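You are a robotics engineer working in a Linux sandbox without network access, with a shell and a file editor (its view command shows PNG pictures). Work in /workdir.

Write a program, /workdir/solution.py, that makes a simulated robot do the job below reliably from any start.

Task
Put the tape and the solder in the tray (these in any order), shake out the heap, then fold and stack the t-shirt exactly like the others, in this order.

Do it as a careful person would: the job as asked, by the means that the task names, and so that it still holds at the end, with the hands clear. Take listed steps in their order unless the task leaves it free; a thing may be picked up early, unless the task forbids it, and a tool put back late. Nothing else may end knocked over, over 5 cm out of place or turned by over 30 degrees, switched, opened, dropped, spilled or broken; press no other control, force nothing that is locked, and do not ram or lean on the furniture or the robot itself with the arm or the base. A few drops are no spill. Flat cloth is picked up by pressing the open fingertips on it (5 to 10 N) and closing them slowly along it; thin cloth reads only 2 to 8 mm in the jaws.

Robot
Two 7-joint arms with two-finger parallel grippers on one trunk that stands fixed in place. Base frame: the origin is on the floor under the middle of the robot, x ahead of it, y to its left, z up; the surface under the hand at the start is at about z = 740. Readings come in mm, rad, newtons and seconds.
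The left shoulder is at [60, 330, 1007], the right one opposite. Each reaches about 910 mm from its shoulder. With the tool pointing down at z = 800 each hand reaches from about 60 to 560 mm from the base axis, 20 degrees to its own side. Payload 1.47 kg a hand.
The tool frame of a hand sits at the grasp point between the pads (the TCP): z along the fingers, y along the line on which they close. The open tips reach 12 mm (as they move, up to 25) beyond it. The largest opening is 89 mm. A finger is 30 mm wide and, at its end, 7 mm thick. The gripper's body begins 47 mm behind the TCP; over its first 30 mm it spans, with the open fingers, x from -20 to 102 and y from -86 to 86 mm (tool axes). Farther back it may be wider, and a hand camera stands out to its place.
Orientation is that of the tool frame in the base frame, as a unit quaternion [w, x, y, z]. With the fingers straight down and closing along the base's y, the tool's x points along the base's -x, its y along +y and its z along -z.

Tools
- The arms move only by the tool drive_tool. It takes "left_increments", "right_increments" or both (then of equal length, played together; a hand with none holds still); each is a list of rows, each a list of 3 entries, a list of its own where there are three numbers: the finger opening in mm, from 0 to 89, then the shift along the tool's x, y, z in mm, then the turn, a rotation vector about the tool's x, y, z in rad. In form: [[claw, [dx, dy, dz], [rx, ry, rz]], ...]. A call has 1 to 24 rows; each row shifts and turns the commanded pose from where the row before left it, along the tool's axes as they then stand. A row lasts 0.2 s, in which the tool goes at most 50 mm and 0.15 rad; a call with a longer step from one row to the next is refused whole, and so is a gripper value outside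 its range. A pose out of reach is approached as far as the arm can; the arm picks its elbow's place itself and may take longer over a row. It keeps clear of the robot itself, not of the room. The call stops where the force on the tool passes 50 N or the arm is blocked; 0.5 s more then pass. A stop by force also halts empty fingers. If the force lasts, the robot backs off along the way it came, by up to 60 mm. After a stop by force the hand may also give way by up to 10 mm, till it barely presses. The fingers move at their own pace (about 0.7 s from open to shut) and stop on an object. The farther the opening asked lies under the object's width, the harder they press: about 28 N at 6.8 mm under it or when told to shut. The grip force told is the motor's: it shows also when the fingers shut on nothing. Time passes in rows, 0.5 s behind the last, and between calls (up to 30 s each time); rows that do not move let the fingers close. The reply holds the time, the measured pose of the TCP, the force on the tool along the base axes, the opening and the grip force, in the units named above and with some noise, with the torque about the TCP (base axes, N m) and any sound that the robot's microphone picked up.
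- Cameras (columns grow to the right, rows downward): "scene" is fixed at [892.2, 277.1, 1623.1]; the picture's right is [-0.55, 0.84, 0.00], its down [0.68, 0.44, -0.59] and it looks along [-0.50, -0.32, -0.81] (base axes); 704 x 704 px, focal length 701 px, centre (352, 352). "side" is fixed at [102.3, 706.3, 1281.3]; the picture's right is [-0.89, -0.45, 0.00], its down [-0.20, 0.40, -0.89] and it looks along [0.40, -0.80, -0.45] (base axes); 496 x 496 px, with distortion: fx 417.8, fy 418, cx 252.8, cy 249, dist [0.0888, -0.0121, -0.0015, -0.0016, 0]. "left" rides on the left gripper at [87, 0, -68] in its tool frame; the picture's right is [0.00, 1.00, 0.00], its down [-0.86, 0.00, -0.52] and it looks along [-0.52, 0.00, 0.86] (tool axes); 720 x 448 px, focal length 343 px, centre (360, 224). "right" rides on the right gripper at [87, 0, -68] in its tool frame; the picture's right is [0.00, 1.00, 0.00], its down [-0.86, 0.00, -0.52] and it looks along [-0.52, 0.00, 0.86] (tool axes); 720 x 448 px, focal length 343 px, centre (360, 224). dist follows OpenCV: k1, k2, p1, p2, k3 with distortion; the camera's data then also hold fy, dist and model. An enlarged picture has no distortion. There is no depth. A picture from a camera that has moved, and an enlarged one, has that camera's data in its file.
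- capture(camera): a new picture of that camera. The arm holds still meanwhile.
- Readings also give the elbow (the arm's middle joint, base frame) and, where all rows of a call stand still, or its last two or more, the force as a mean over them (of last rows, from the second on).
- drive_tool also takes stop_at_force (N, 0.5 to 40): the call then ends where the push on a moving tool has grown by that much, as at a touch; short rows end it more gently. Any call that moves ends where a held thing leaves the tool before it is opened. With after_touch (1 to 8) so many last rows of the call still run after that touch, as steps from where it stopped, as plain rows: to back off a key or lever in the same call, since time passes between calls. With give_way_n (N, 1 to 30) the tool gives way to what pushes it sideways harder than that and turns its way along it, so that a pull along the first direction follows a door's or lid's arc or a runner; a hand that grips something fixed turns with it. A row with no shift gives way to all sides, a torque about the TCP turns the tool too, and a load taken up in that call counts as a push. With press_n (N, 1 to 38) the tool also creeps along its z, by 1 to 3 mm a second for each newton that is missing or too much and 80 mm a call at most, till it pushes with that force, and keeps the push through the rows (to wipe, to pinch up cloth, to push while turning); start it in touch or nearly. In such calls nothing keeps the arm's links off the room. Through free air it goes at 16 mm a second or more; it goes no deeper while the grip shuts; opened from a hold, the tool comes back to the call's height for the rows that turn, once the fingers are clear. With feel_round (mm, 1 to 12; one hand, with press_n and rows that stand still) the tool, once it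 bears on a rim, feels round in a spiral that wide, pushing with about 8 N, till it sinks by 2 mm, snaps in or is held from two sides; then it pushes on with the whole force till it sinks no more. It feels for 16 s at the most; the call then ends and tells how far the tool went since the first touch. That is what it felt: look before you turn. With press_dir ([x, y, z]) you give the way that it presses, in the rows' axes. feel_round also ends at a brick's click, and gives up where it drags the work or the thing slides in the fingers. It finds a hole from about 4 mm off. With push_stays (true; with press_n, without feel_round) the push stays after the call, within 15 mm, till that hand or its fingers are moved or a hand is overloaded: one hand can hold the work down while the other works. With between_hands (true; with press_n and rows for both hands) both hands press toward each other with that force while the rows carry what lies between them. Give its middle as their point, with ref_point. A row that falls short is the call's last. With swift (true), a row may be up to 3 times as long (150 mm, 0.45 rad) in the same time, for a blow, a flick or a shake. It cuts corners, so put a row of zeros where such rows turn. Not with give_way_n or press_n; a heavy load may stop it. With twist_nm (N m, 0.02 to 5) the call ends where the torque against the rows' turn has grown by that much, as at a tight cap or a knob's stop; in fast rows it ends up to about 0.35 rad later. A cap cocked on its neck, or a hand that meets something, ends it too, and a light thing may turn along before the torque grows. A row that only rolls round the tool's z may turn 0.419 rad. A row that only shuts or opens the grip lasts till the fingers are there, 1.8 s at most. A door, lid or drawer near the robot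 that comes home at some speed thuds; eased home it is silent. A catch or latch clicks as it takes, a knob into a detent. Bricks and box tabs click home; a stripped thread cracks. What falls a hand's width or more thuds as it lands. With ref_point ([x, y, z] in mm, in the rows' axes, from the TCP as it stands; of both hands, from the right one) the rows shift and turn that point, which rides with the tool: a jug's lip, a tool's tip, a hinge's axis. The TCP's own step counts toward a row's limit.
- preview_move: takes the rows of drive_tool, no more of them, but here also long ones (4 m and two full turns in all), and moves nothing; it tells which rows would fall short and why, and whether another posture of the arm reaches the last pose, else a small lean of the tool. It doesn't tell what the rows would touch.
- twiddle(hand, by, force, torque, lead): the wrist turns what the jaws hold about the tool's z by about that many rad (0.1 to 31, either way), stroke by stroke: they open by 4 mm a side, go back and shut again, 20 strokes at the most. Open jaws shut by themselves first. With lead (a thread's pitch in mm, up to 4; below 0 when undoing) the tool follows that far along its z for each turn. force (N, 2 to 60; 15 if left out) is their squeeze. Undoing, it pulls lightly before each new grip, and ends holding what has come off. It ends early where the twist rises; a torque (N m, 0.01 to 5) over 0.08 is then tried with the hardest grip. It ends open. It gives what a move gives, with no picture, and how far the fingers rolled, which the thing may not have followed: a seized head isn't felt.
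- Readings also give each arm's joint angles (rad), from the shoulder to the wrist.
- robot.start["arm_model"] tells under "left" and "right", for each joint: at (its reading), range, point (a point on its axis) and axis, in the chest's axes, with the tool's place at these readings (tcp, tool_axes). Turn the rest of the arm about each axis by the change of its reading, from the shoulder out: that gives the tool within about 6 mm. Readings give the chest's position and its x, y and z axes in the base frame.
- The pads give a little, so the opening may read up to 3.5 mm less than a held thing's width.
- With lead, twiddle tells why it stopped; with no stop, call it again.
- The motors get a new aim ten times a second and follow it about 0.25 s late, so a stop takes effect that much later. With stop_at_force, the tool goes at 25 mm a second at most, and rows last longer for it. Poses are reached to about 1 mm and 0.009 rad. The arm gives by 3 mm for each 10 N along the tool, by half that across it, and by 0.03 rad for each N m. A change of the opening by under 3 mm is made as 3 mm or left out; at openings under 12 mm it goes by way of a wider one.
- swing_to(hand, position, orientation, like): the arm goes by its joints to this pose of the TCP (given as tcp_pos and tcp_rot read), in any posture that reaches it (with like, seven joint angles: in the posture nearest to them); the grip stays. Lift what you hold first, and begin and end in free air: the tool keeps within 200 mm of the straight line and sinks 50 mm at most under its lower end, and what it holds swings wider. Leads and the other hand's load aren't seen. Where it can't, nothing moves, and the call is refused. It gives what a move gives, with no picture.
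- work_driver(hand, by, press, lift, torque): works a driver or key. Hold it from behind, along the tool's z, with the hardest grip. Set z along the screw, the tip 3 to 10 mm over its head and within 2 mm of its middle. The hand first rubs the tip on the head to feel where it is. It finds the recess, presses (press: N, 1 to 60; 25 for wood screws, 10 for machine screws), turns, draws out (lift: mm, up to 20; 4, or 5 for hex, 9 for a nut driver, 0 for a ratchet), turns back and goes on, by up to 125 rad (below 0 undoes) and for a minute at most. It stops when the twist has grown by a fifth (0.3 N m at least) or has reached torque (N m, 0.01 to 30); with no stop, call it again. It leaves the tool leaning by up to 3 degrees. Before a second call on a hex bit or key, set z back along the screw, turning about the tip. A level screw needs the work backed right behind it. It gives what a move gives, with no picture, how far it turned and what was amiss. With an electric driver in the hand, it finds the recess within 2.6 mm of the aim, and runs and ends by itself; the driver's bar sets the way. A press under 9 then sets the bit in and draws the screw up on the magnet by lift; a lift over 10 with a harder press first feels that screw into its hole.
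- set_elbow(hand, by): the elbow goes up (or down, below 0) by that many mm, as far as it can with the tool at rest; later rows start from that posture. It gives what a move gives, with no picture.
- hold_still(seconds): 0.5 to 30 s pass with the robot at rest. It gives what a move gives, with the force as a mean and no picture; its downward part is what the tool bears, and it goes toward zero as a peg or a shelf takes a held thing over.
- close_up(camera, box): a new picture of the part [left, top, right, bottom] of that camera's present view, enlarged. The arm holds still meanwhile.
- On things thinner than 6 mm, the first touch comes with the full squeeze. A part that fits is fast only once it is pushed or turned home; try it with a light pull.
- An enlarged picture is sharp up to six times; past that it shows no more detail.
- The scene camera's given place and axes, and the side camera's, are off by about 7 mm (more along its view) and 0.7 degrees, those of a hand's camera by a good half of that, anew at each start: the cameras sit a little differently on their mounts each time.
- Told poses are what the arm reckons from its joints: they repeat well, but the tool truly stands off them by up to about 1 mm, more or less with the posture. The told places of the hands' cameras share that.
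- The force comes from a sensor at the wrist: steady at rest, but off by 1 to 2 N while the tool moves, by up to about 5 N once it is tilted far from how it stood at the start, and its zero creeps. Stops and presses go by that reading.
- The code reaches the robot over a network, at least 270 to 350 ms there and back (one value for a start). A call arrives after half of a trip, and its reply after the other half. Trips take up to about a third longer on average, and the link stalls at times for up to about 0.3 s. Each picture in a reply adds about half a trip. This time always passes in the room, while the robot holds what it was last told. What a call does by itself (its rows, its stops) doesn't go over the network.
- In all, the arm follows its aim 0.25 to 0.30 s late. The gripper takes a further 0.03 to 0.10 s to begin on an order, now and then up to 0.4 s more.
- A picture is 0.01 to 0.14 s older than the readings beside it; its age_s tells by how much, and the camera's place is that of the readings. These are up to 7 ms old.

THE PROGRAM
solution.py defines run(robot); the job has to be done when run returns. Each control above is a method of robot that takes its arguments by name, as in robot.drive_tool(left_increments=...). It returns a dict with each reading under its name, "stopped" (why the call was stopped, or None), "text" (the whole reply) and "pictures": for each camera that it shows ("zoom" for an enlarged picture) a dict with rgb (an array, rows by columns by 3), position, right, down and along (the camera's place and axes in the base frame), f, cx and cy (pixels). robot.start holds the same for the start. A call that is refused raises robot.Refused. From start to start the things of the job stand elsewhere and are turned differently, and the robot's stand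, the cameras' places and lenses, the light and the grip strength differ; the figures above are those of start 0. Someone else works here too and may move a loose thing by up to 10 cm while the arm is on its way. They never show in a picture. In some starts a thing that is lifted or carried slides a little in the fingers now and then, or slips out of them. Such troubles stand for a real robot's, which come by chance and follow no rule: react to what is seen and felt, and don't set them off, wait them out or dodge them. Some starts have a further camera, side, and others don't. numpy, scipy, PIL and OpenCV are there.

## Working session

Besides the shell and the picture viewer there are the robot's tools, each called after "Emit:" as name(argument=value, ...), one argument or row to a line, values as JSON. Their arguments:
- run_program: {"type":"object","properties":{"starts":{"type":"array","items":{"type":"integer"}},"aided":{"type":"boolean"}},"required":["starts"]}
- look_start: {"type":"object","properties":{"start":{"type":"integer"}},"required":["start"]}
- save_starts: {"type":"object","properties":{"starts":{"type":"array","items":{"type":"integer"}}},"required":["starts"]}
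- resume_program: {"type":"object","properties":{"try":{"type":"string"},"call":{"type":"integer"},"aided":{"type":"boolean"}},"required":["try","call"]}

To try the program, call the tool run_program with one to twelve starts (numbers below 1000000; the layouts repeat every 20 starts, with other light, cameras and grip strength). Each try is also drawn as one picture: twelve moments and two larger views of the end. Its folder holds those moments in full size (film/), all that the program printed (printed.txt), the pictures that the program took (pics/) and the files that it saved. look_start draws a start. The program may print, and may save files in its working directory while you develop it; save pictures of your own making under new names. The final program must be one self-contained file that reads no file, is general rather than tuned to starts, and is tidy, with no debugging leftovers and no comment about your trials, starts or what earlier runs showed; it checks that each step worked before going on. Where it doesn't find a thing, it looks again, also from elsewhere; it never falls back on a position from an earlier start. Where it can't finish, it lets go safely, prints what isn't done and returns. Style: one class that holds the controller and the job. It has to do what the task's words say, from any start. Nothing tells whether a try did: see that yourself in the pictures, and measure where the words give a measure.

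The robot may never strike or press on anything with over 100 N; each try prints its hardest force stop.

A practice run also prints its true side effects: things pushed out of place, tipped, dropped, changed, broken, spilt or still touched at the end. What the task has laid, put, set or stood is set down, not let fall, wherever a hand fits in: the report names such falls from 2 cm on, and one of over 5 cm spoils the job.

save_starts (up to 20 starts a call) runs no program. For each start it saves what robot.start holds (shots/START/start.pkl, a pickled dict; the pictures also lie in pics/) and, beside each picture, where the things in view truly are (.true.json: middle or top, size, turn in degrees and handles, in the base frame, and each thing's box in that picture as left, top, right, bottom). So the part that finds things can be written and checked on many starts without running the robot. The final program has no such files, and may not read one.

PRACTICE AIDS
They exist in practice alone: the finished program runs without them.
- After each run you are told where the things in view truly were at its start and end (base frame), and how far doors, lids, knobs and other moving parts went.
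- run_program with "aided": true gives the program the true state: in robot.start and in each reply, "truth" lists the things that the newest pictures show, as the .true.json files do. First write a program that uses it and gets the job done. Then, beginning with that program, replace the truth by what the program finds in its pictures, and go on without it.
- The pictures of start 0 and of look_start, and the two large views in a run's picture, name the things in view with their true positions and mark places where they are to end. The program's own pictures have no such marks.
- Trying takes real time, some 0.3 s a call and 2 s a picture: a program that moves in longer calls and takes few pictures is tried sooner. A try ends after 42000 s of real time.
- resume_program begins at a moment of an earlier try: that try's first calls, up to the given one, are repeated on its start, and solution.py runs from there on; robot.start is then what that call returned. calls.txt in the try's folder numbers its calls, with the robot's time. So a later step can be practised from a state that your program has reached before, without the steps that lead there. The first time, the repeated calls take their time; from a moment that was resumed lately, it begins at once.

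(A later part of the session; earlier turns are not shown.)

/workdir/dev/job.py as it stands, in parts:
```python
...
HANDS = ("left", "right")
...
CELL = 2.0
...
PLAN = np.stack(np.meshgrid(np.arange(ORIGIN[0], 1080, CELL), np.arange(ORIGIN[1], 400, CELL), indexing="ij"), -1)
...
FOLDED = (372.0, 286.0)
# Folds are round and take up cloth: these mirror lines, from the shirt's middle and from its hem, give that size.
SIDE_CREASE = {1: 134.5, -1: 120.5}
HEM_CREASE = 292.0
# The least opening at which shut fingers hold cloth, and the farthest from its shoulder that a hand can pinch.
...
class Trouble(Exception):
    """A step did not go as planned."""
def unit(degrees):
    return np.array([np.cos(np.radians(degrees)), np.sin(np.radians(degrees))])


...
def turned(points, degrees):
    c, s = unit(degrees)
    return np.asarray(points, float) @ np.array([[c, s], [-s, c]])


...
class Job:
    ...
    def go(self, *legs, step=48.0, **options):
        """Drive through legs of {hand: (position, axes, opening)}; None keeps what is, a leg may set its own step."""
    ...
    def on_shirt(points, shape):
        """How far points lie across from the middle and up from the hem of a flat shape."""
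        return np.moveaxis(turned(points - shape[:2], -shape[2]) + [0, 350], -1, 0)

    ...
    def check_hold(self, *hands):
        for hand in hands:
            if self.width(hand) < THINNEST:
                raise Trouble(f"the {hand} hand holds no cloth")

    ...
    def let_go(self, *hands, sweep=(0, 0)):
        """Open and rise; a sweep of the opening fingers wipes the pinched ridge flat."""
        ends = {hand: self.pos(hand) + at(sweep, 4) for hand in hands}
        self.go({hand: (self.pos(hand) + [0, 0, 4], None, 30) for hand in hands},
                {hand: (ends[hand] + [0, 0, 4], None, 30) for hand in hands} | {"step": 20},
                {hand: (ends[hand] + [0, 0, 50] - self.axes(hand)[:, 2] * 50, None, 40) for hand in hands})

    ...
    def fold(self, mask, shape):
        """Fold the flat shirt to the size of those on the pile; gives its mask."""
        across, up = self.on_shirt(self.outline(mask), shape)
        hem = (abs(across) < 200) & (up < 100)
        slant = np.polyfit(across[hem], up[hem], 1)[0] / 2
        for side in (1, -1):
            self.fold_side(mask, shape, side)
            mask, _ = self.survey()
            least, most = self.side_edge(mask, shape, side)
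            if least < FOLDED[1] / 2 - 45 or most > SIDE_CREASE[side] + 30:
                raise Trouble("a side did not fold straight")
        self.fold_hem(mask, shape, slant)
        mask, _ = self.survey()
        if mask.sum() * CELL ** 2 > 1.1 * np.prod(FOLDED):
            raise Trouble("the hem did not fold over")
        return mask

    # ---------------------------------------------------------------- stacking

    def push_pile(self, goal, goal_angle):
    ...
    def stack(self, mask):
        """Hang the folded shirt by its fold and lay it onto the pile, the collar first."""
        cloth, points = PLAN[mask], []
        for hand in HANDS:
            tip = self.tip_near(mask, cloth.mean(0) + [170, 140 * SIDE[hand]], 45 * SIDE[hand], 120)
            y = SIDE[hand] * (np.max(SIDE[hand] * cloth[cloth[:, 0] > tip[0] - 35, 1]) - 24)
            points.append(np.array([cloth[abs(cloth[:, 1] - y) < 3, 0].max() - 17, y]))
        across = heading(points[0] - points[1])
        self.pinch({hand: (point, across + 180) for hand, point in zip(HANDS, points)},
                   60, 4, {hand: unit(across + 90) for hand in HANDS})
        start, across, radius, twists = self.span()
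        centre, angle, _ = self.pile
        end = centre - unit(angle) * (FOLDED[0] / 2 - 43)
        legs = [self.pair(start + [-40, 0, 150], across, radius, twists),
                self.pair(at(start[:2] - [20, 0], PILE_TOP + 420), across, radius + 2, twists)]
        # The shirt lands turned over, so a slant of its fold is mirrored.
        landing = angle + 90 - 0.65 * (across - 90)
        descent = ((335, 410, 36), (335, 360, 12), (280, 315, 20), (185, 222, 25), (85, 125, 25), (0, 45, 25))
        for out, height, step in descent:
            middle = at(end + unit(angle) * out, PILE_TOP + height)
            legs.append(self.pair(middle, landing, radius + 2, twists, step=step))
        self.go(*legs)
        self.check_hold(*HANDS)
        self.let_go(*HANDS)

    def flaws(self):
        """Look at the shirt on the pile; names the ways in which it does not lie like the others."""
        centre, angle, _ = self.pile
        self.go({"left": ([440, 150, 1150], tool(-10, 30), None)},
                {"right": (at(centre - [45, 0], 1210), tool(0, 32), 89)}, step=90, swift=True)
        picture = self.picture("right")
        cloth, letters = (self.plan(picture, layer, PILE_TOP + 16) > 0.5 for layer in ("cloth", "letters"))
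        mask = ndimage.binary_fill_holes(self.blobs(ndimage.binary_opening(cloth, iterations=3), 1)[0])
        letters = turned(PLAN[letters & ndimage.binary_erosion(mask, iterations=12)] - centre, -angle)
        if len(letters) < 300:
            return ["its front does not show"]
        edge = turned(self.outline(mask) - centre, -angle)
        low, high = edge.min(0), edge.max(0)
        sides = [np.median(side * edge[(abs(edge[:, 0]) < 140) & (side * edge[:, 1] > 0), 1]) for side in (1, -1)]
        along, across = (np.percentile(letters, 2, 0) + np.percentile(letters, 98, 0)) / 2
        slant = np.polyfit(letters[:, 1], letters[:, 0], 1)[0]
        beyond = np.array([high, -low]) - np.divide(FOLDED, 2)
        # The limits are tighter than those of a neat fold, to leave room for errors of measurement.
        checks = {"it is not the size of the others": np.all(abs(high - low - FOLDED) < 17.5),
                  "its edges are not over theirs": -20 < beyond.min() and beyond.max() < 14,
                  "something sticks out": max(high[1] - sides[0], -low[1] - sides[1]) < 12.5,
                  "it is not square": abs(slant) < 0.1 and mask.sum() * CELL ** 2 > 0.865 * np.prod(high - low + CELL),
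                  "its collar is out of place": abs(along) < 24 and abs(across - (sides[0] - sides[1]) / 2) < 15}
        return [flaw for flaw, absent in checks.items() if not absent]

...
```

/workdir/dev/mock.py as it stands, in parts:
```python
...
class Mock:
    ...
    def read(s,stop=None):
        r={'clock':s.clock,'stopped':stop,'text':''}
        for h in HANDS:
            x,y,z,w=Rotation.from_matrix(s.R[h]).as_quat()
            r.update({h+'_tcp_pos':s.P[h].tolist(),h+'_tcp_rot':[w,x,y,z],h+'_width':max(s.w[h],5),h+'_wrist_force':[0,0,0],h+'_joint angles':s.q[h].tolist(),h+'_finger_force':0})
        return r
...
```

```bash
cd /workdir && python - <<'E'
s=open('dev/job.py').read()
def rep(a,b):
    global s
    assert s.count(a)==1,a
    s=s.replace(a,b)
rep("SIDE_CREASE = {1: 134.5, -1: 120.5}\nHEM_CREASE = 292.0","SIDE_CREASE = {1: 136.0, -1: 122.0}\nHEM_CREASE = 290.0")
rep('''            raise Trouble("the hem did not fold over")
''','''            raise Trouble("the hem did not fold over")
        _, up = self.on_shirt(PLAN[mask], shape)
        if np.sum(abs(up - 470) < 90) * CELL ** 2 / 180 < FOLDED[1] - 33:
            raise Trouble("it was folded too narrow")
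''')
rep("end = centre - unit(angle) * (FOLDED[0] / 2 - 43)","end = centre + turned([45 - FOLDED[0] / 2, 2], angle)")
rep('''        self.go(*legs)
        self.check_hold(*HANDS)
        self.let_go(*HANDS)
''','''        self.go(*legs)
        self.check_hold(*HANDS)
        self.let_go(*HANDS, sweep=-unit(angle) * 35)
''')
rep('abs(along) < 24 and','-12 < along < 21 and')
open('dev/job.py','w').write(s)
E
diff dev/job_v12.py dev/job.py; cp dev/job.py dev/job_v13.py; cp dev/job.py solution.py; python -c "import ast;ast.parse(open('solution.py').read())"; awk 'length>120' solution.py
```

```text
36,37c36,37
< SIDE_CREASE = {1: 134.5, -1: 120.5}
< HEM_CREASE = 292.0
---
> SIDE_CREASE = {1: 136.0, -1: 122.0}
> HEM_CREASE = 290.0
962a963,965
>         _, up = self.on_shirt(PLAN[mask], shape)
>         if np.sum(abs(up - 470) < 90) * CELL ** 2 / 180 < FOLDED[1] - 33:
>             raise Trouble("it was folded too narrow")
1013c1016
<         end = centre - unit(angle) * (FOLDED[0] / 2 - 43)
---
>         end = centre + turned([45 - FOLDED[0] / 2, 2], angle)
1024c1027
<         self.let_go(*HANDS)
---
>         self.let_go(*HANDS, sweep=-unit(angle) * 35)
1048c1051
<                   "its collar is out of place": abs(along) < 24 and abs(across - (sides[0] - sides[1]) / 2) < 15}
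---
>                   "its collar is out of place": -12 < along < 21 and abs(across - (sides[0] - sides[1]) / 2) < 15}
```

Emit:
run_program(
  starts=[76,77,78,79,80,81,82,83,84,85,86,87],
)

```text
start 76: the program ran to its end; ended at 2723 s after 1021 calls; force stops 0; side effects: none; picture: runs/049_start76/film.png
truly, at the start (base frame, mm): tape middle [385.0, -33.0, 749.0], turned -117.0 degrees; tray top [449.0, 113.0, 744.0], turned -115.0 degrees; solder middle [398.0, -406.0, 752.0], turned 119.0 degrees; red t-shirt middle [646.0, -241.0, 779.0], its own corners (two of the hem, then the upper outer ends) [[774.0, -246.0, 742.0], [634.0, -276.0, 741.0], [749.0, -134.0, 742.0], [731.0, -309.0, 741.0]], the middle of its top edge [511.0, -209.0, 744.0], 13% lying open; tray middle [449.0, 113.0, 753.0], turned -115.0 degrees
truly, at the end (base frame, mm): tape middle [461.0, 137.0, 753.0], turned -117.0 degrees; tray top [450.0, 110.0, 744.0], turned -114.0 degrees; solder middle [453.0, 75.0, 756.0], turned 120.0 degrees; red t-shirt middle [496.0, -732.0, 794.0], its own corners (two of the hem, then the upper outer ends) [[622.0, -670.0, 782.0], [600.0, -807.0, 781.0], [605.0, -802.0, 805.0], [589.0, -621.0, 798.0]], the middle of its top edge [683.0, -713.0, 781.0], 30% lying open; tray middle [450.0, 110.0, 753.0], turned -114.0 degrees; folded red t-shirt middle [506.0, -727.0, 769.0], turned -87.0 degrees
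shirt: its collar is out of place
shirt: it is not the size of the others, its collar is out of place
shirt: a side did not fold straight
shirt: something sticks out
shirt: its collar is out of place
The job is done.

start 77: the program ran to its end; ended at 675 s after 272 calls; force stops 0; side effects: none; picture: runs/049_start77/film.png
truly, at the start (base frame, mm): tape middle [383.0, -36.0, 749.0], turned -67.0 degrees; tray top [458.0, 140.0, 744.0], turned -107.0 degrees; solder middle [354.0, -404.0, 752.0], turned 128.0 degrees; red t-shirt middle [646.0, -241.0, 779.0], its own corners (two of the hem, then the upper outer ends) [[774.0, -246.0, 742.0], [634.0, -275.0, 741.0], [749.0, -133.0, 742.0], [731.0, -308.0, 741.0]], the middle of its top edge [512.0, -209.0, 744.0], 13% lying open; tray middle [458.0, 140.0, 753.0], turned -107.0 degrees
truly, at the end (base frame, mm): tape middle [462.0, 166.0, 753.0], turned -66.0 degrees; tray top [457.0, 139.0, 744.0], turned -107.0 degrees; solder middle [462.0, 102.0, 756.0], turned 129.0 degrees; red t-shirt middle [546.0, -673.0, 795.0], its own corners (two of the hem, then the upper outer ends) [[651.0, -603.0, 788.0], [658.0, -688.0, 793.0], [655.0, -703.0, 811.0], [617.0, -581.0, 804.0]], the middle of its top edge [726.0, -626.0, 781.0], 28% lying open; tray middle [457.0, 139.0, 753.0], turned -107.0 degrees; folded red t-shirt middle [565.0, -666.0, 769.0], turned -75.0 degrees
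shaking out: stopped in row 7 (right hand): the held thing left the tool; the commanded pose is now the measured one
The job is done.

start 78: the program ran to its end; ended at 1026 s after 414 calls; force stops 0; side effects: none; picture: runs/049_start78/film.png
truly, at the start (base frame, mm): tape middle [388.0, -45.0, 749.0], turned -91.0 degrees; tray top [468.0, 118.0, 744.0], turned -75.0 degrees; solder middle [391.0, -443.0, 752.0], turned 76.0 degrees; red t-shirt middle [651.0, -219.0, 793.0], its own corners (two of the hem, then the upper outer ends) [[556.0, -192.0, 742.0], [605.0, -210.0, 741.0], [553.0, -300.0, 753.0], [573.0, -267.0, 744.0]], the middle of its top edge [675.0, -217.0, 833.0], 12% lying open; tray middle [468.0, 118.0, 753.0], turned -75.0 degrees
truly, at the end (base frame, mm): tape middle [460.0, 142.0, 753.0], turned -91.0 degrees; tray top [469.0, 119.0, 744.0], turned -76.0 degrees; solder middle [493.0, 93.0, 756.0], turned 75.0 degrees; red t-shirt middle [481.0, -693.0, 793.0], its own corners (two of the hem, then the upper outer ends) [[588.0, -616.0, 785.0], [608.0, -754.0, 787.0], [598.0, -789.0, 790.0], [577.0, -597.0, 786.0]], the middle of its top edge [683.0, -689.0, 781.0], 30% lying open; tray middle [469.0, 119.0, 753.0], turned -76.0 degrees; folded red t-shirt middle [501.0, -686.0, 769.0], turned -86.0 degrees
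shirt: a side did not fold straight
shirt: something sticks out, its collar is out of place
The job is done.

start 79: the program ran to its end; ended at 1074 s after 422 calls; force stops 0; side effects: none; picture: runs/049_start79/film.png
truly, at the start (base frame, mm): tape middle [365.0, -100.0, 749.0], turned -71.0 degrees; tray top [437.0, 100.0, 744.0], turned -79.0 degrees; solder middle [356.0, -467.0, 752.0], turned 112.0 degrees; red t-shirt middle [651.0, -219.0, 793.0], its own corners (two of the hem, then the upper outer ends) [[556.0, -192.0, 742.0], [605.0, -211.0, 741.0], [553.0, -301.0, 753.0], [573.0, -267.0, 744.0]], the middle of its top edge [675.0, -218.0, 833.0], 12% lying open; tray middle [437.0, 100.0, 753.0], turned -79.0 degrees
truly, at the end (base frame, mm): tape middle [432.0, 127.0, 753.0], turned -71.0 degrees; tray top [438.0, 100.0, 744.0], turned -79.0 degrees; solder middle [460.0, 73.0, 756.0], turned 112.0 degrees; red t-shirt middle [522.0, -721.0, 795.0], its own corners (two of the hem, then the upper outer ends) [[632.0, -668.0, 794.0], [614.0, -789.0, 782.0], [641.0, -790.0, 799.0], [621.0, -626.0, 800.0]], the middle of its top edge [716.0, -709.0, 776.0], 29% lying open; tray middle [438.0, 100.0, 753.0], turned -79.0 degrees; folded red t-shirt middle [526.0, -718.0, 769.0], turned -88.0 degrees
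shirt: it is not the size of the others
The job is done.

start 80: the program ran to its end; ended at 543 s after 225 calls; force stops 0; side effects: none; picture: runs/049_start80/film.png
truly, at the start (base frame, mm): tape middle [350.0, -37.0, 749.0], turned -94.0 degrees; tray top [410.0, 95.0, 744.0], turned -107.0 degrees; solder middle [403.0, -437.0, 752.0], turned 97.0 degrees; red t-shirt middle [641.0, -240.0, 793.0], its own corners (two of the hem, then the upper outer ends) [[736.0, -268.0, 742.0], [687.0, -249.0, 741.0], [739.0, -159.0, 753.0], [719.0, -193.0, 744.0]], the middle of its top edge [617.0, -242.0, 833.0], 12% lying open; tray middle [410.0, 95.0, 753.0], turned -107.0 degrees
truly, at the end (base frame, mm): tape middle [419.0, 117.0, 753.0], turned -93.0 degrees; tray top [412.0, 92.0, 744.0], turned -107.0 degrees; solder middle [420.0, 57.0, 756.0], turned 97.0 degrees; red t-shirt middle [505.0, -704.0, 795.0], its own corners (two of the hem, then the upper outer ends) [[609.0, -613.0, 789.0], [633.0, -752.0, 784.0], [618.0, -787.0, 802.0], [590.0, -668.0, 799.0]], the middle of its top edge [698.0, -691.0, 781.0], 28% lying open; tray middle [412.0, 92.0, 753.0], turned -107.0 degrees; folded red t-shirt middle [521.0, -690.0, 769.0], turned -83.0 degrees
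The job is done.

start 81: the program ran to its end; ended at 1713 s after 653 calls; force stops 0; side effects: none; picture: runs/049_start81/film.png
truly, at the start (base frame, mm): tape middle [370.0, -86.0, 749.0], turned -104.0 degrees; tray top [475.0, 119.0, 744.0], turned -115.0 degrees; solder middle [386.0, -460.0, 752.0], turned 97.0 degrees; red t-shirt middle [641.0, -240.0, 793.0], its own corners (two of the hem, then the upper outer ends) [[736.0, -268.0, 742.0], [687.0, -249.0, 741.0], [739.0, -159.0, 753.0], [719.0, -193.0, 744.0]], the middle of its top edge [617.0, -242.0, 833.0], 12% lying open; tray middle [475.0, 119.0, 753.0], turned -115.0 degrees
truly, at the end (base frame, mm): tape middle [487.0, 145.0, 753.0], turned -104.0 degrees; tray top [475.0, 117.0, 744.0], turned -115.0 degrees; solder middle [480.0, 85.0, 756.0], turned 97.0 degrees; red t-shirt middle [521.0, -678.0, 792.0], its own corners (two of the hem, then the upper outer ends) [[638.0, -628.0, 783.0], [642.0, -749.0, 783.0], [638.0, -773.0, 795.0], [611.0, -545.0, 791.0]], the middle of its top edge [698.0, -675.0, 781.0], 29% lying open; tray middle [475.0, 117.0, 753.0], turned -115.0 degrees; folded red t-shirt middle [537.0, -683.0, 769.0], turned -90.0 degrees
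solder: stopped in row 4 (right hand): the held thing left the tool; the commanded pose is now the measured one
shirt: a side did not fold straight
shirt: its collar is out of place
The job is done.

start 82: the program ran to its end; ended at 538 s after 233 calls; force stops 0; side effects: none; picture: runs/049_start82/film.png
truly, at the start (base frame, mm): tape middle [349.0, -92.0, 749.0], turned -103.0 degrees; tray top [475.0, 88.0, 744.0], turned -73.0 degrees; solder middle [385.0, -419.0, 752.0], turned 61.0 degrees; red t-shirt middle [646.0, -241.0, 779.0], its own corners (two of the hem, then the upper outer ends) [[774.0, -246.0, 742.0], [634.0, -275.0, 741.0], [749.0, -133.0, 742.0], [731.0, -308.0, 741.0]], the middle of its top edge [512.0, -209.0, 744.0], 13% lying open; tray middle [475.0, 88.0, 753.0], turned -73.0 degrees
truly, at the end (base frame, mm): tape middle [464.0, 114.0, 753.0], turned -100.0 degrees; tray top [474.0, 87.0, 744.0], turned -73.0 degrees; solder middle [501.0, 62.0, 756.0], turned 60.0 degrees; red t-shirt middle [521.0, -661.0, 796.0], its own corners (two of the hem, then the upper outer ends) [[650.0, -591.0, 781.0], [615.0, -742.0, 787.0], [607.0, -773.0, 789.0], [635.0, -550.0, 796.0]], the middle of its top edge [709.0, -673.0, 781.0], 28% lying open; tray middle [474.0, 87.0, 753.0], turned -73.0 degrees; folded red t-shirt middle [536.0, -662.0, 769.0], turned -91.0 degrees
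tape: the grip is empty
The job is done.

start 83: the program ran to its end; ended at 718 s after 301 calls; force stops 0; side effects: none; picture: runs/049_start83/film.png
truly, at the start (base frame, mm): tape middle [376.0, -89.0, 749.0], turned -97.0 degrees; tray top [442.0, 77.0, 744.0], turned -104.0 degrees; solder middle [362.0, -452.0, 752.0], turned 119.0 degrees; red t-shirt middle [641.0, -240.0, 793.0], its own corners (two of the hem, then the upper outer ends) [[736.0, -268.0, 742.0], [687.0, -249.0, 741.0], [739.0, -159.0, 753.0], [719.0, -193.0, 744.0]], the middle of its top edge [617.0, -242.0, 833.0], 12% lying open; tray middle [442.0, 77.0, 753.0], turned -104.0 degrees
truly, at the end (base frame, mm): tape middle [445.0, 101.0, 753.0], turned -94.0 degrees; tray top [442.0, 78.0, 744.0], turned -104.0 degrees; solder middle [451.0, 38.0, 756.0], turned 43.0 degrees; red t-shirt middle [501.0, -700.0, 792.0], its own corners (two of the hem, then the upper outer ends) [[630.0, -643.0, 786.0], [614.0, -788.0, 787.0], [594.0, -811.0, 797.0], [590.0, -657.0, 799.0]], the middle of its top edge [691.0, -734.0, 782.0], 29% lying open; tray middle [442.0, 78.0, 753.0], turned -104.0 degrees; folded red t-shirt middle [521.0, -699.0, 769.0], turned -94.0 degrees
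solder: stopped in row 5 (right hand): the held thing left the tool; the commanded pose is now the measured one
shirt: a side did not fold straight
shaking out: stopped in row 14 (right hand): the held thing left the tool; the commanded pose is now the measured one
The job is done.

start 84: the program ran to its end; ended at 907 s after 365 calls; force stops 0; side effects: none; picture: runs/049_start84/film.png
truly, at the start (base frame, mm): tape middle [354.0, -44.0, 749.0], turned -87.0 degrees; tray top [465.0, 98.0, 744.0], turned -80.0 degrees; solder middle [350.0, -426.0, 752.0], turned 119.0 degrees; red t-shirt middle [646.0, -241.0, 779.0], its own corners (two of the hem, then the upper outer ends) [[774.0, -246.0, 742.0], [634.0, -275.0, 741.0], [749.0, -133.0, 742.0], [731.0, -308.0, 741.0]], the middle of its top edge [512.0, -209.0, 744.0], 13% lying open; tray middle [465.0, 98.0, 753.0], turned -80.0 degrees
truly, at the end (base frame, mm): tape middle [463.0, 121.0, 753.0], turned -88.0 degrees; tray top [468.0, 97.0, 744.0], turned -80.0 degrees; solder middle [490.0, 68.0, 756.0], turned 119.0 degrees; red t-shirt middle [479.0, -668.0, 794.0], its own corners (two of the hem, then the upper outer ends) [[593.0, -606.0, 788.0], [569.0, -732.0, 790.0], [588.0, -772.0, 790.0], [584.0, -623.0, 794.0]], the middle of its top edge [659.0, -671.0, 782.0], 29% lying open; tray middle [468.0, 97.0, 753.0], turned -80.0 degrees; folded red t-shirt middle [489.0, -668.0, 769.0], turned -91.0 degrees
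shirt: something sticks out
The job is done.

start 85: the program ran to its end; ended at 654 s after 277 calls; force stops 0; side effects: none; picture: runs/049_start85/film.png
truly, at the start (base frame, mm): tape middle [345.0, -86.0, 749.0], turned -66.0 degrees; tray top [458.0, 103.0, 744.0], turned -74.0 degrees; solder middle [369.0, -415.0, 752.0], turned 102.0 degrees; red t-shirt middle [651.0, -219.0, 793.0], its own corners (two of the hem, then the upper outer ends) [[556.0, -192.0, 742.0], [605.0, -210.0, 741.0], [553.0, -300.0, 753.0], [573.0, -267.0, 744.0]], the middle of its top edge [675.0, -217.0, 833.0], 12% lying open; tray middle [458.0, 103.0, 753.0], turned -74.0 degrees
truly, at the end (base frame, mm): tape middle [452.0, 129.0, 753.0], turned -61.0 degrees; tray top [460.0, 101.0, 744.0], turned -74.0 degrees; solder middle [486.0, 76.0, 756.0], turned 102.0 degrees; red t-shirt middle [539.0, -670.0, 795.0], its own corners (two of the hem, then the upper outer ends) [[646.0, -625.0, 781.0], [628.0, -744.0, 781.0], [642.0, -761.0, 792.0], [633.0, -668.0, 785.0]], the middle of its top edge [732.0, -665.0, 781.0], 29% lying open; tray middle [460.0, 101.0, 753.0], turned -74.0 degrees; folded red t-shirt middle [552.0, -669.0, 769.0], turned -95.0 degrees
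shirt: a side did not fold straight
The job is done.

start 86: the program ran to its end; ended at 889 s after 362 calls; force stops 0; side effects: none; picture: runs/049_start86/film.png
truly, at the start (base frame, mm): tape middle [348.0, -52.0, 749.0], turned -59.0 degrees; tray top [418.0, 139.0, 744.0], turned -67.0 degrees; solder middle [367.0, -414.0, 752.0], turned 96.0 degrees; red t-shirt middle [646.0, -219.0, 779.0], its own corners (two of the hem, then the upper outer ends) [[518.0, -214.0, 742.0], [658.0, -184.0, 741.0], [543.0, -326.0, 742.0], [561.0, -151.0, 741.0]], the middle of its top edge [781.0, -251.0, 744.0], 13% lying open; tray middle [418.0, 139.0, 753.0], turned -67.0 degrees
truly, at the end (base frame, mm): tape middle [408.0, 163.0, 753.0], turned -58.0 degrees; tray top [419.0, 141.0, 744.0], turned -67.0 degrees; solder middle [449.0, 118.0, 756.0], turned 97.0 degrees; red t-shirt middle [520.0, -668.0, 795.0], its own corners (two of the hem, then the upper outer ends) [[617.0, -595.0, 802.0], [627.0, -736.0, 784.0], [643.0, -699.0, 792.0], [596.0, -561.0, 803.0]], the middle of its top edge [706.0, -608.0, 781.0], 29% lying open; tray middle [419.0, 141.0, 753.0], turned -67.0 degrees; folded red t-shirt middle [533.0, -667.0, 769.0], turned -77.0 degrees
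shirt: its collar is out of place
The job is done.

start 87: the program ran to its end; ended at 477 s after 212 calls; force stops 0; side effects: none; picture: runs/049_start87/film.png
truly, at the start (base frame, mm): tape middle [380.0, -46.0, 749.0], turned -57.0 degrees; tray top [406.0, 91.0, 744.0], turned -99.0 degrees; solder middle [405.0, -417.0, 752.0], turned 90.0 degrees; red t-shirt middle [651.0, -219.0, 793.0], its own corners (two of the hem, then the upper outer ends) [[556.0, -192.0, 742.0], [605.0, -210.0, 741.0], [553.0, -300.0, 753.0], [573.0, -267.0, 744.0]], the middle of its top edge [675.0, -217.0, 833.0], 12% lying open; tray middle [406.0, 91.0, 753.0], turned -99.0 degrees
truly, at the end (base frame, mm): tape middle [410.0, 116.0, 753.0], turned -56.0 degrees; tray top [407.0, 88.0, 744.0], turned -98.0 degrees; solder middle [421.0, 57.0, 756.0], turned 93.0 degrees; red t-shirt middle [529.0, -687.0, 793.0], its own corners (two of the hem, then the upper outer ends) [[638.0, -529.0, 782.0], [641.0, -763.0, 783.0], [653.0, -753.0, 787.0], [618.0, -594.0, 799.0]], the middle of its top edge [718.0, -648.0, 781.0], 31% lying open; tray middle [407.0, 88.0, 753.0], turned -98.0 degrees; folded red t-shirt middle [551.0, -685.0, 769.0], turned -83.0 degrees
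solder: stopped in row 10 (right hand): the held thing left the tool; the commanded pose is now the measured one
The job is done.
```

```bash
cd /workdir && cat > dev/t049.txt <<'E'
76 506 -727 -87
77 565 -666 -75
78 501 -686 -86
79 526 -718 -88
80 521 -690 -83
81 537 -683 -90
82 536 -662 -91
83 521 -699 -94
84 489 -668 -91
85 552 -669 -95
86 533 -667 -77
87 551 -685 -83
E
python dev/ends.py view/en049.png 049 dev/t049.txt; python dev/acc.py 049; python dev/stacks.py view/st049.png 049 >/dev/null; python dev/folds.py x 049
```

```text
049_start76 mount [0,-1,5] tilt -1.6 print [-32,9] far 171 near 186 L [155,160] R [114,133] box [357,293] rect [289,358]
049_start77 mount [3,5,5] tilt 2.0 print [2,-3] far 184 near 186 L [142,148] R [130,132] box [370,280] rect [280,370]
049_start78 mount [1,-2,-10] tilt -1.0 print [1,-6] far 189 near 196 L [134,138] R [141,145] box [385,283] rect [283,385]
049_start79 mount [0,-2,-6] tilt -0.4 print [18,0] far 190 near 176 L [141,147] R [140,150] box [366,297] rect [295,366]
049_start80 mount [2,3,-3] tilt -3.0 print [2,-18] far 186 near 192 L [131,134] R [150,155] box [378,289] rect [288,379]
049_start81 mount [0,0,-8] tilt 2.8 print [8,4] far 193 near 183 L [142,148] R [138,146] box [376,294] rect [291,375]
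049_start82 mount [6,-2,-2] tilt -4.4 print [4,-6] far 188 near 189 L [138,142] R [139,144] box [377,286] rect [285,375]
049_start83 mount [2,0,-6] tilt -2.4 print [-3,-10] far 187 near 190 L [143,151] R [142,152] box [377,303] rect [292,374]
049_start84 mount [-1,-1,-5] tilt -0.4 print [18,-4] far 194 near 186 L [143,148] R [136,143] box [380,291] rect [289,380]
049_start85 mount [3,2,-7] tilt 2.2 print [10,16] far 191 near 183 L [143,149] R [142,150] box [374,299] rect [288,376]
049_start86 mount [-1,-1,5] tilt 6.8 print [9,6] far 193 near 184 L [143,150] R [135,146] box [377,296] rect [287,377]
049_start87 mount [1,-4,0] tilt 1.2 print [-6,8] far 184 near 197 L [148,152] R [143,150] box [381,302] rect [301,381]
049_start76 0 larger [-4,10] beyond [[-1,2],[-4,8]] stick [5,10] along 2 across 5 tilt -0.6 fill 0.896 | pile tilt -1.5
049_start76 1 larger [5,2] beyond [[3,2],[1,0]] stick [5,6] along 2 across 16 tilt 1.2 fill 0.896 | pile tilt -1.8
049_start76 2 larger [-3,18] beyond [[2,9],[-5,8]] stick [10,5] along 12 across -18 tilt -5.1 fill 0.894 | pile tilt -1.0
049_start76 3 larger [4,7] beyond [[4,8],[0,-1]] stick [14,7] along 17 across 1 tilt -2.7 fill 0.884 | pile tilt -1.3
049_start76 4 larger [0,16] beyond [[2,9],[-2,7]] stick [5,8] along 1 across -25 tilt -5.4 fill 0.883 | pile tilt -0.9
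049_start77 0 larger [-6,-3] beyond [[-4,5],[-2,-8]] stick [10,5] along 2 across -8 tilt 1.5 fill 0.897 | pile tilt -1.5
049_start78 0 larger [-2,14] beyond [[-7,7],[6,7]] stick [15,5] along -15 across -11 tilt -3.4 fill 0.872 | pile tilt -1.7
049_start78 1 larger [11,-1] beyond [[6,0],[5,-1]] stick [10,3] along 4 across -1 tilt -2.1 fill 0.893 | pile tilt -1.6
049_start79 0 larger [19,12] beyond [[9,9],[10,4]] stick [5,7] along 16 across 4 tilt 4.4 fill 0.871 | pile tilt -0.3
049_start79 1 larger [-10,6] beyond [[1,5],[-11,0]] stick [7,8] along 16 across -1 tilt -0.6 fill 0.916 | pile tilt -0.6
049_start80 0 larger [4,1] beyond [[2,-4],[2,5]] stick [4,8] along 5 across -8 tilt -3.2 fill 0.888 | pile tilt -1.6
049_start81 0 larger [2,15] beyond [[13,5],[-11,10]] stick [11,5] along 33 across -6 tilt -0.1 fill 0.892 | pile tilt -0.7
049_start81 1 larger [1,4] beyond [[3,8],[-2,-4]] stick [8,7] along 6 across 1 tilt 0.6 fill 0.894 | pile tilt -0.9
049_start82 0 larger [-1,-1] beyond [[0,2],[0,-3]] stick [7,4] along 5 across -4 tilt -4.5 fill 0.891 | pile tilt -0.5
049_start83 0 larger [1,13] beyond [[2,9],[-1,5]] stick [12,9] along -0 across -11 tilt -1.6 fill 0.876 | pile tilt 0.1
049_start84 0 larger [0,15] beyond [[6,7],[-6,8]] stick [15,8] along 16 across 0 tilt -2.1 fill 0.885 | pile tilt -1.2
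049_start84 1 larger [2,1] beyond [[9,6],[-7,-5]] stick [6,4] along 19 across -7 tilt 0.3 fill 0.911 | pile tilt -0.6
049_start85 0 larger [-4,6] beyond [[3,3],[-7,2]] stick [6,9] along 8 across 14 tilt 2.2 fill 0.904 | pile tilt -0.6
049_start86 0 larger [-5,11] beyond [[-13,0],[8,11]] stick [7,9] along -12 across -6 tilt -3.4 fill 0.881 | pile tilt -1.5
049_start86 1 larger [0,5] beyond [[7,8],[-7,-2]] stick [6,6] along 11 across 3 tilt 4.9 fill 0.903 | pile tilt -0.4
049_start87 0 larger [5,11] beyond [[1,10],[4,1]] stick [3,7] along -1 across 6 tilt 0.3 fill 0.898 | pile tilt -1.2
049_start76.0 head 92.1 hem -1.3 fold -4.9@341 L [114,130,133,130,129,133] R [117,128,133,131,130,134] pack L [128,130,130,136] R [145,139,136,140]
049_start76.1 head 91.3 hem -1.1 fold -5.6@342 L [125,130,137,136,135,137] R [111,128,135,139,135,132] pack L [137,136,141,139] R [154,151,145,138]
049_start76.2 head 90.5 hem 0.4 fold 4.9@340 L [122,131,132,127,122,120] R [116,123,134,133,127,128] pack L [145,139,127,126] R [132,133,131,130]
049_start76.3 head 89.4 hem 0.7 fold 3.5@343 L [145,140,135,125,119,118] R [119,126,136,139,145,142] pack L [144,153,147,142] R [136,139,145,144]
049_start77.0 head 90.7 hem -0.5 fold -3.2@345 L [128,139,141,139,135,148] R [109,119,121,118,121,118] pack L [138,139,137,148] R [126,124,125,122]
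049_start78.0 head 90.7 hem -0.2 fold 4.0@329 L [124,138,143,141,144,141] R [92,114,127,127,128,129] pack L [154,147,146,141] R [128,127,132,140]
049_start78.1 head 89.9 hem -0.6 fold -5.1@334 L [121,129,135,137,142,146] R [115,117,119,119,118,118] pack L [131,133,140,148] R [139,129,118,118]
049_start79.0 head 91.0 hem 1.1 fold -5.0@341 L [120,133,141,141,140,143] R [112,117,125,117,108,113] pack L [136,137,142,153] R [148,137,124,127]
049_start79.1 head 91.1 hem 0.7 fold 1.0@337 L [127,142,142,137,136,141] R [105,117,120,112,106,113] pack L [142,141,136,141] R [133,124,112,119]
049_start80.0 head 91.0 hem 1.4 fold -4.4@344 L [115,122,126,120,115,112] R [103,121,130,130,129,128] pack L [121,120,119,114] R [139,138,137,136]
049_start81.0 head 91.5 hem -1.9 fold 1.2@338 L [136,139,143,138,140,138] R [112,123,130,134,126,113] pack L [147,150,142,141] R [140,138,130,121]
049_start81.1 head 91.5 hem 0.8 fold 0.6@341 L [120,133,139,142,152,159] R [110,123,130,127,121,119] pack L [137,140,154,161] R [140,135,125,121]
049_start82.0 head 90.3 hem 1.6 fold 6.3@339 L [118,125,134,133,135,145] R [106,125,130,131,139,135] pack L [140,139,135,147] R [132,129,139,139]
049_start83.0 head 90.2 hem 0.2 fold 3.7@331 L [127,137,141,138,138,138] R [111,121,125,124,124,124] pack L [153,148,144,138] R [127,124,126,128]
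049_start84.0 head 92.5 hem -1.3 fold -0.2@334 L [130,133,137,132,131,134] R [117,128,134,132,123,119] pack L [138,136,135,134] R [141,134,127,129]
049_start84.1 head 90.7 hem -0.6 fold -0.3@340 L [119,130,138,135,136,135] R [116,124,128,127,120,117] pack L [139,139,140,137] R [140,131,122,125]
049_start85.0 head 90.5 hem -0.1 fold 4.1@338 L [120,131,138,135,139,136] R [112,127,132,119,121,114] pack L [140,139,141,140] R [134,127,129,120]
049_start86.0 head 90.0 hem 0.4 fold 0.9@345 L [130,134,139,133,127,125] R [114,128,135,135,131,121] pack L [145,145,131,129] R [139,137,131,123]
049_start86.1 head 89.5 hem 0.1 fold -0.8@344 L [118,133,138,135,135,134] R [102,115,122,113,108,108] pack L [139,139,134,134] R [138,129,117,118]
049_start87.0 head 92.1 hem -2.0 fold 1.6@342 L [109,123,132,132,131,132] R [114,125,131,126,119,121] pack L [133,133,133,137] R [150,144,147,135]
```

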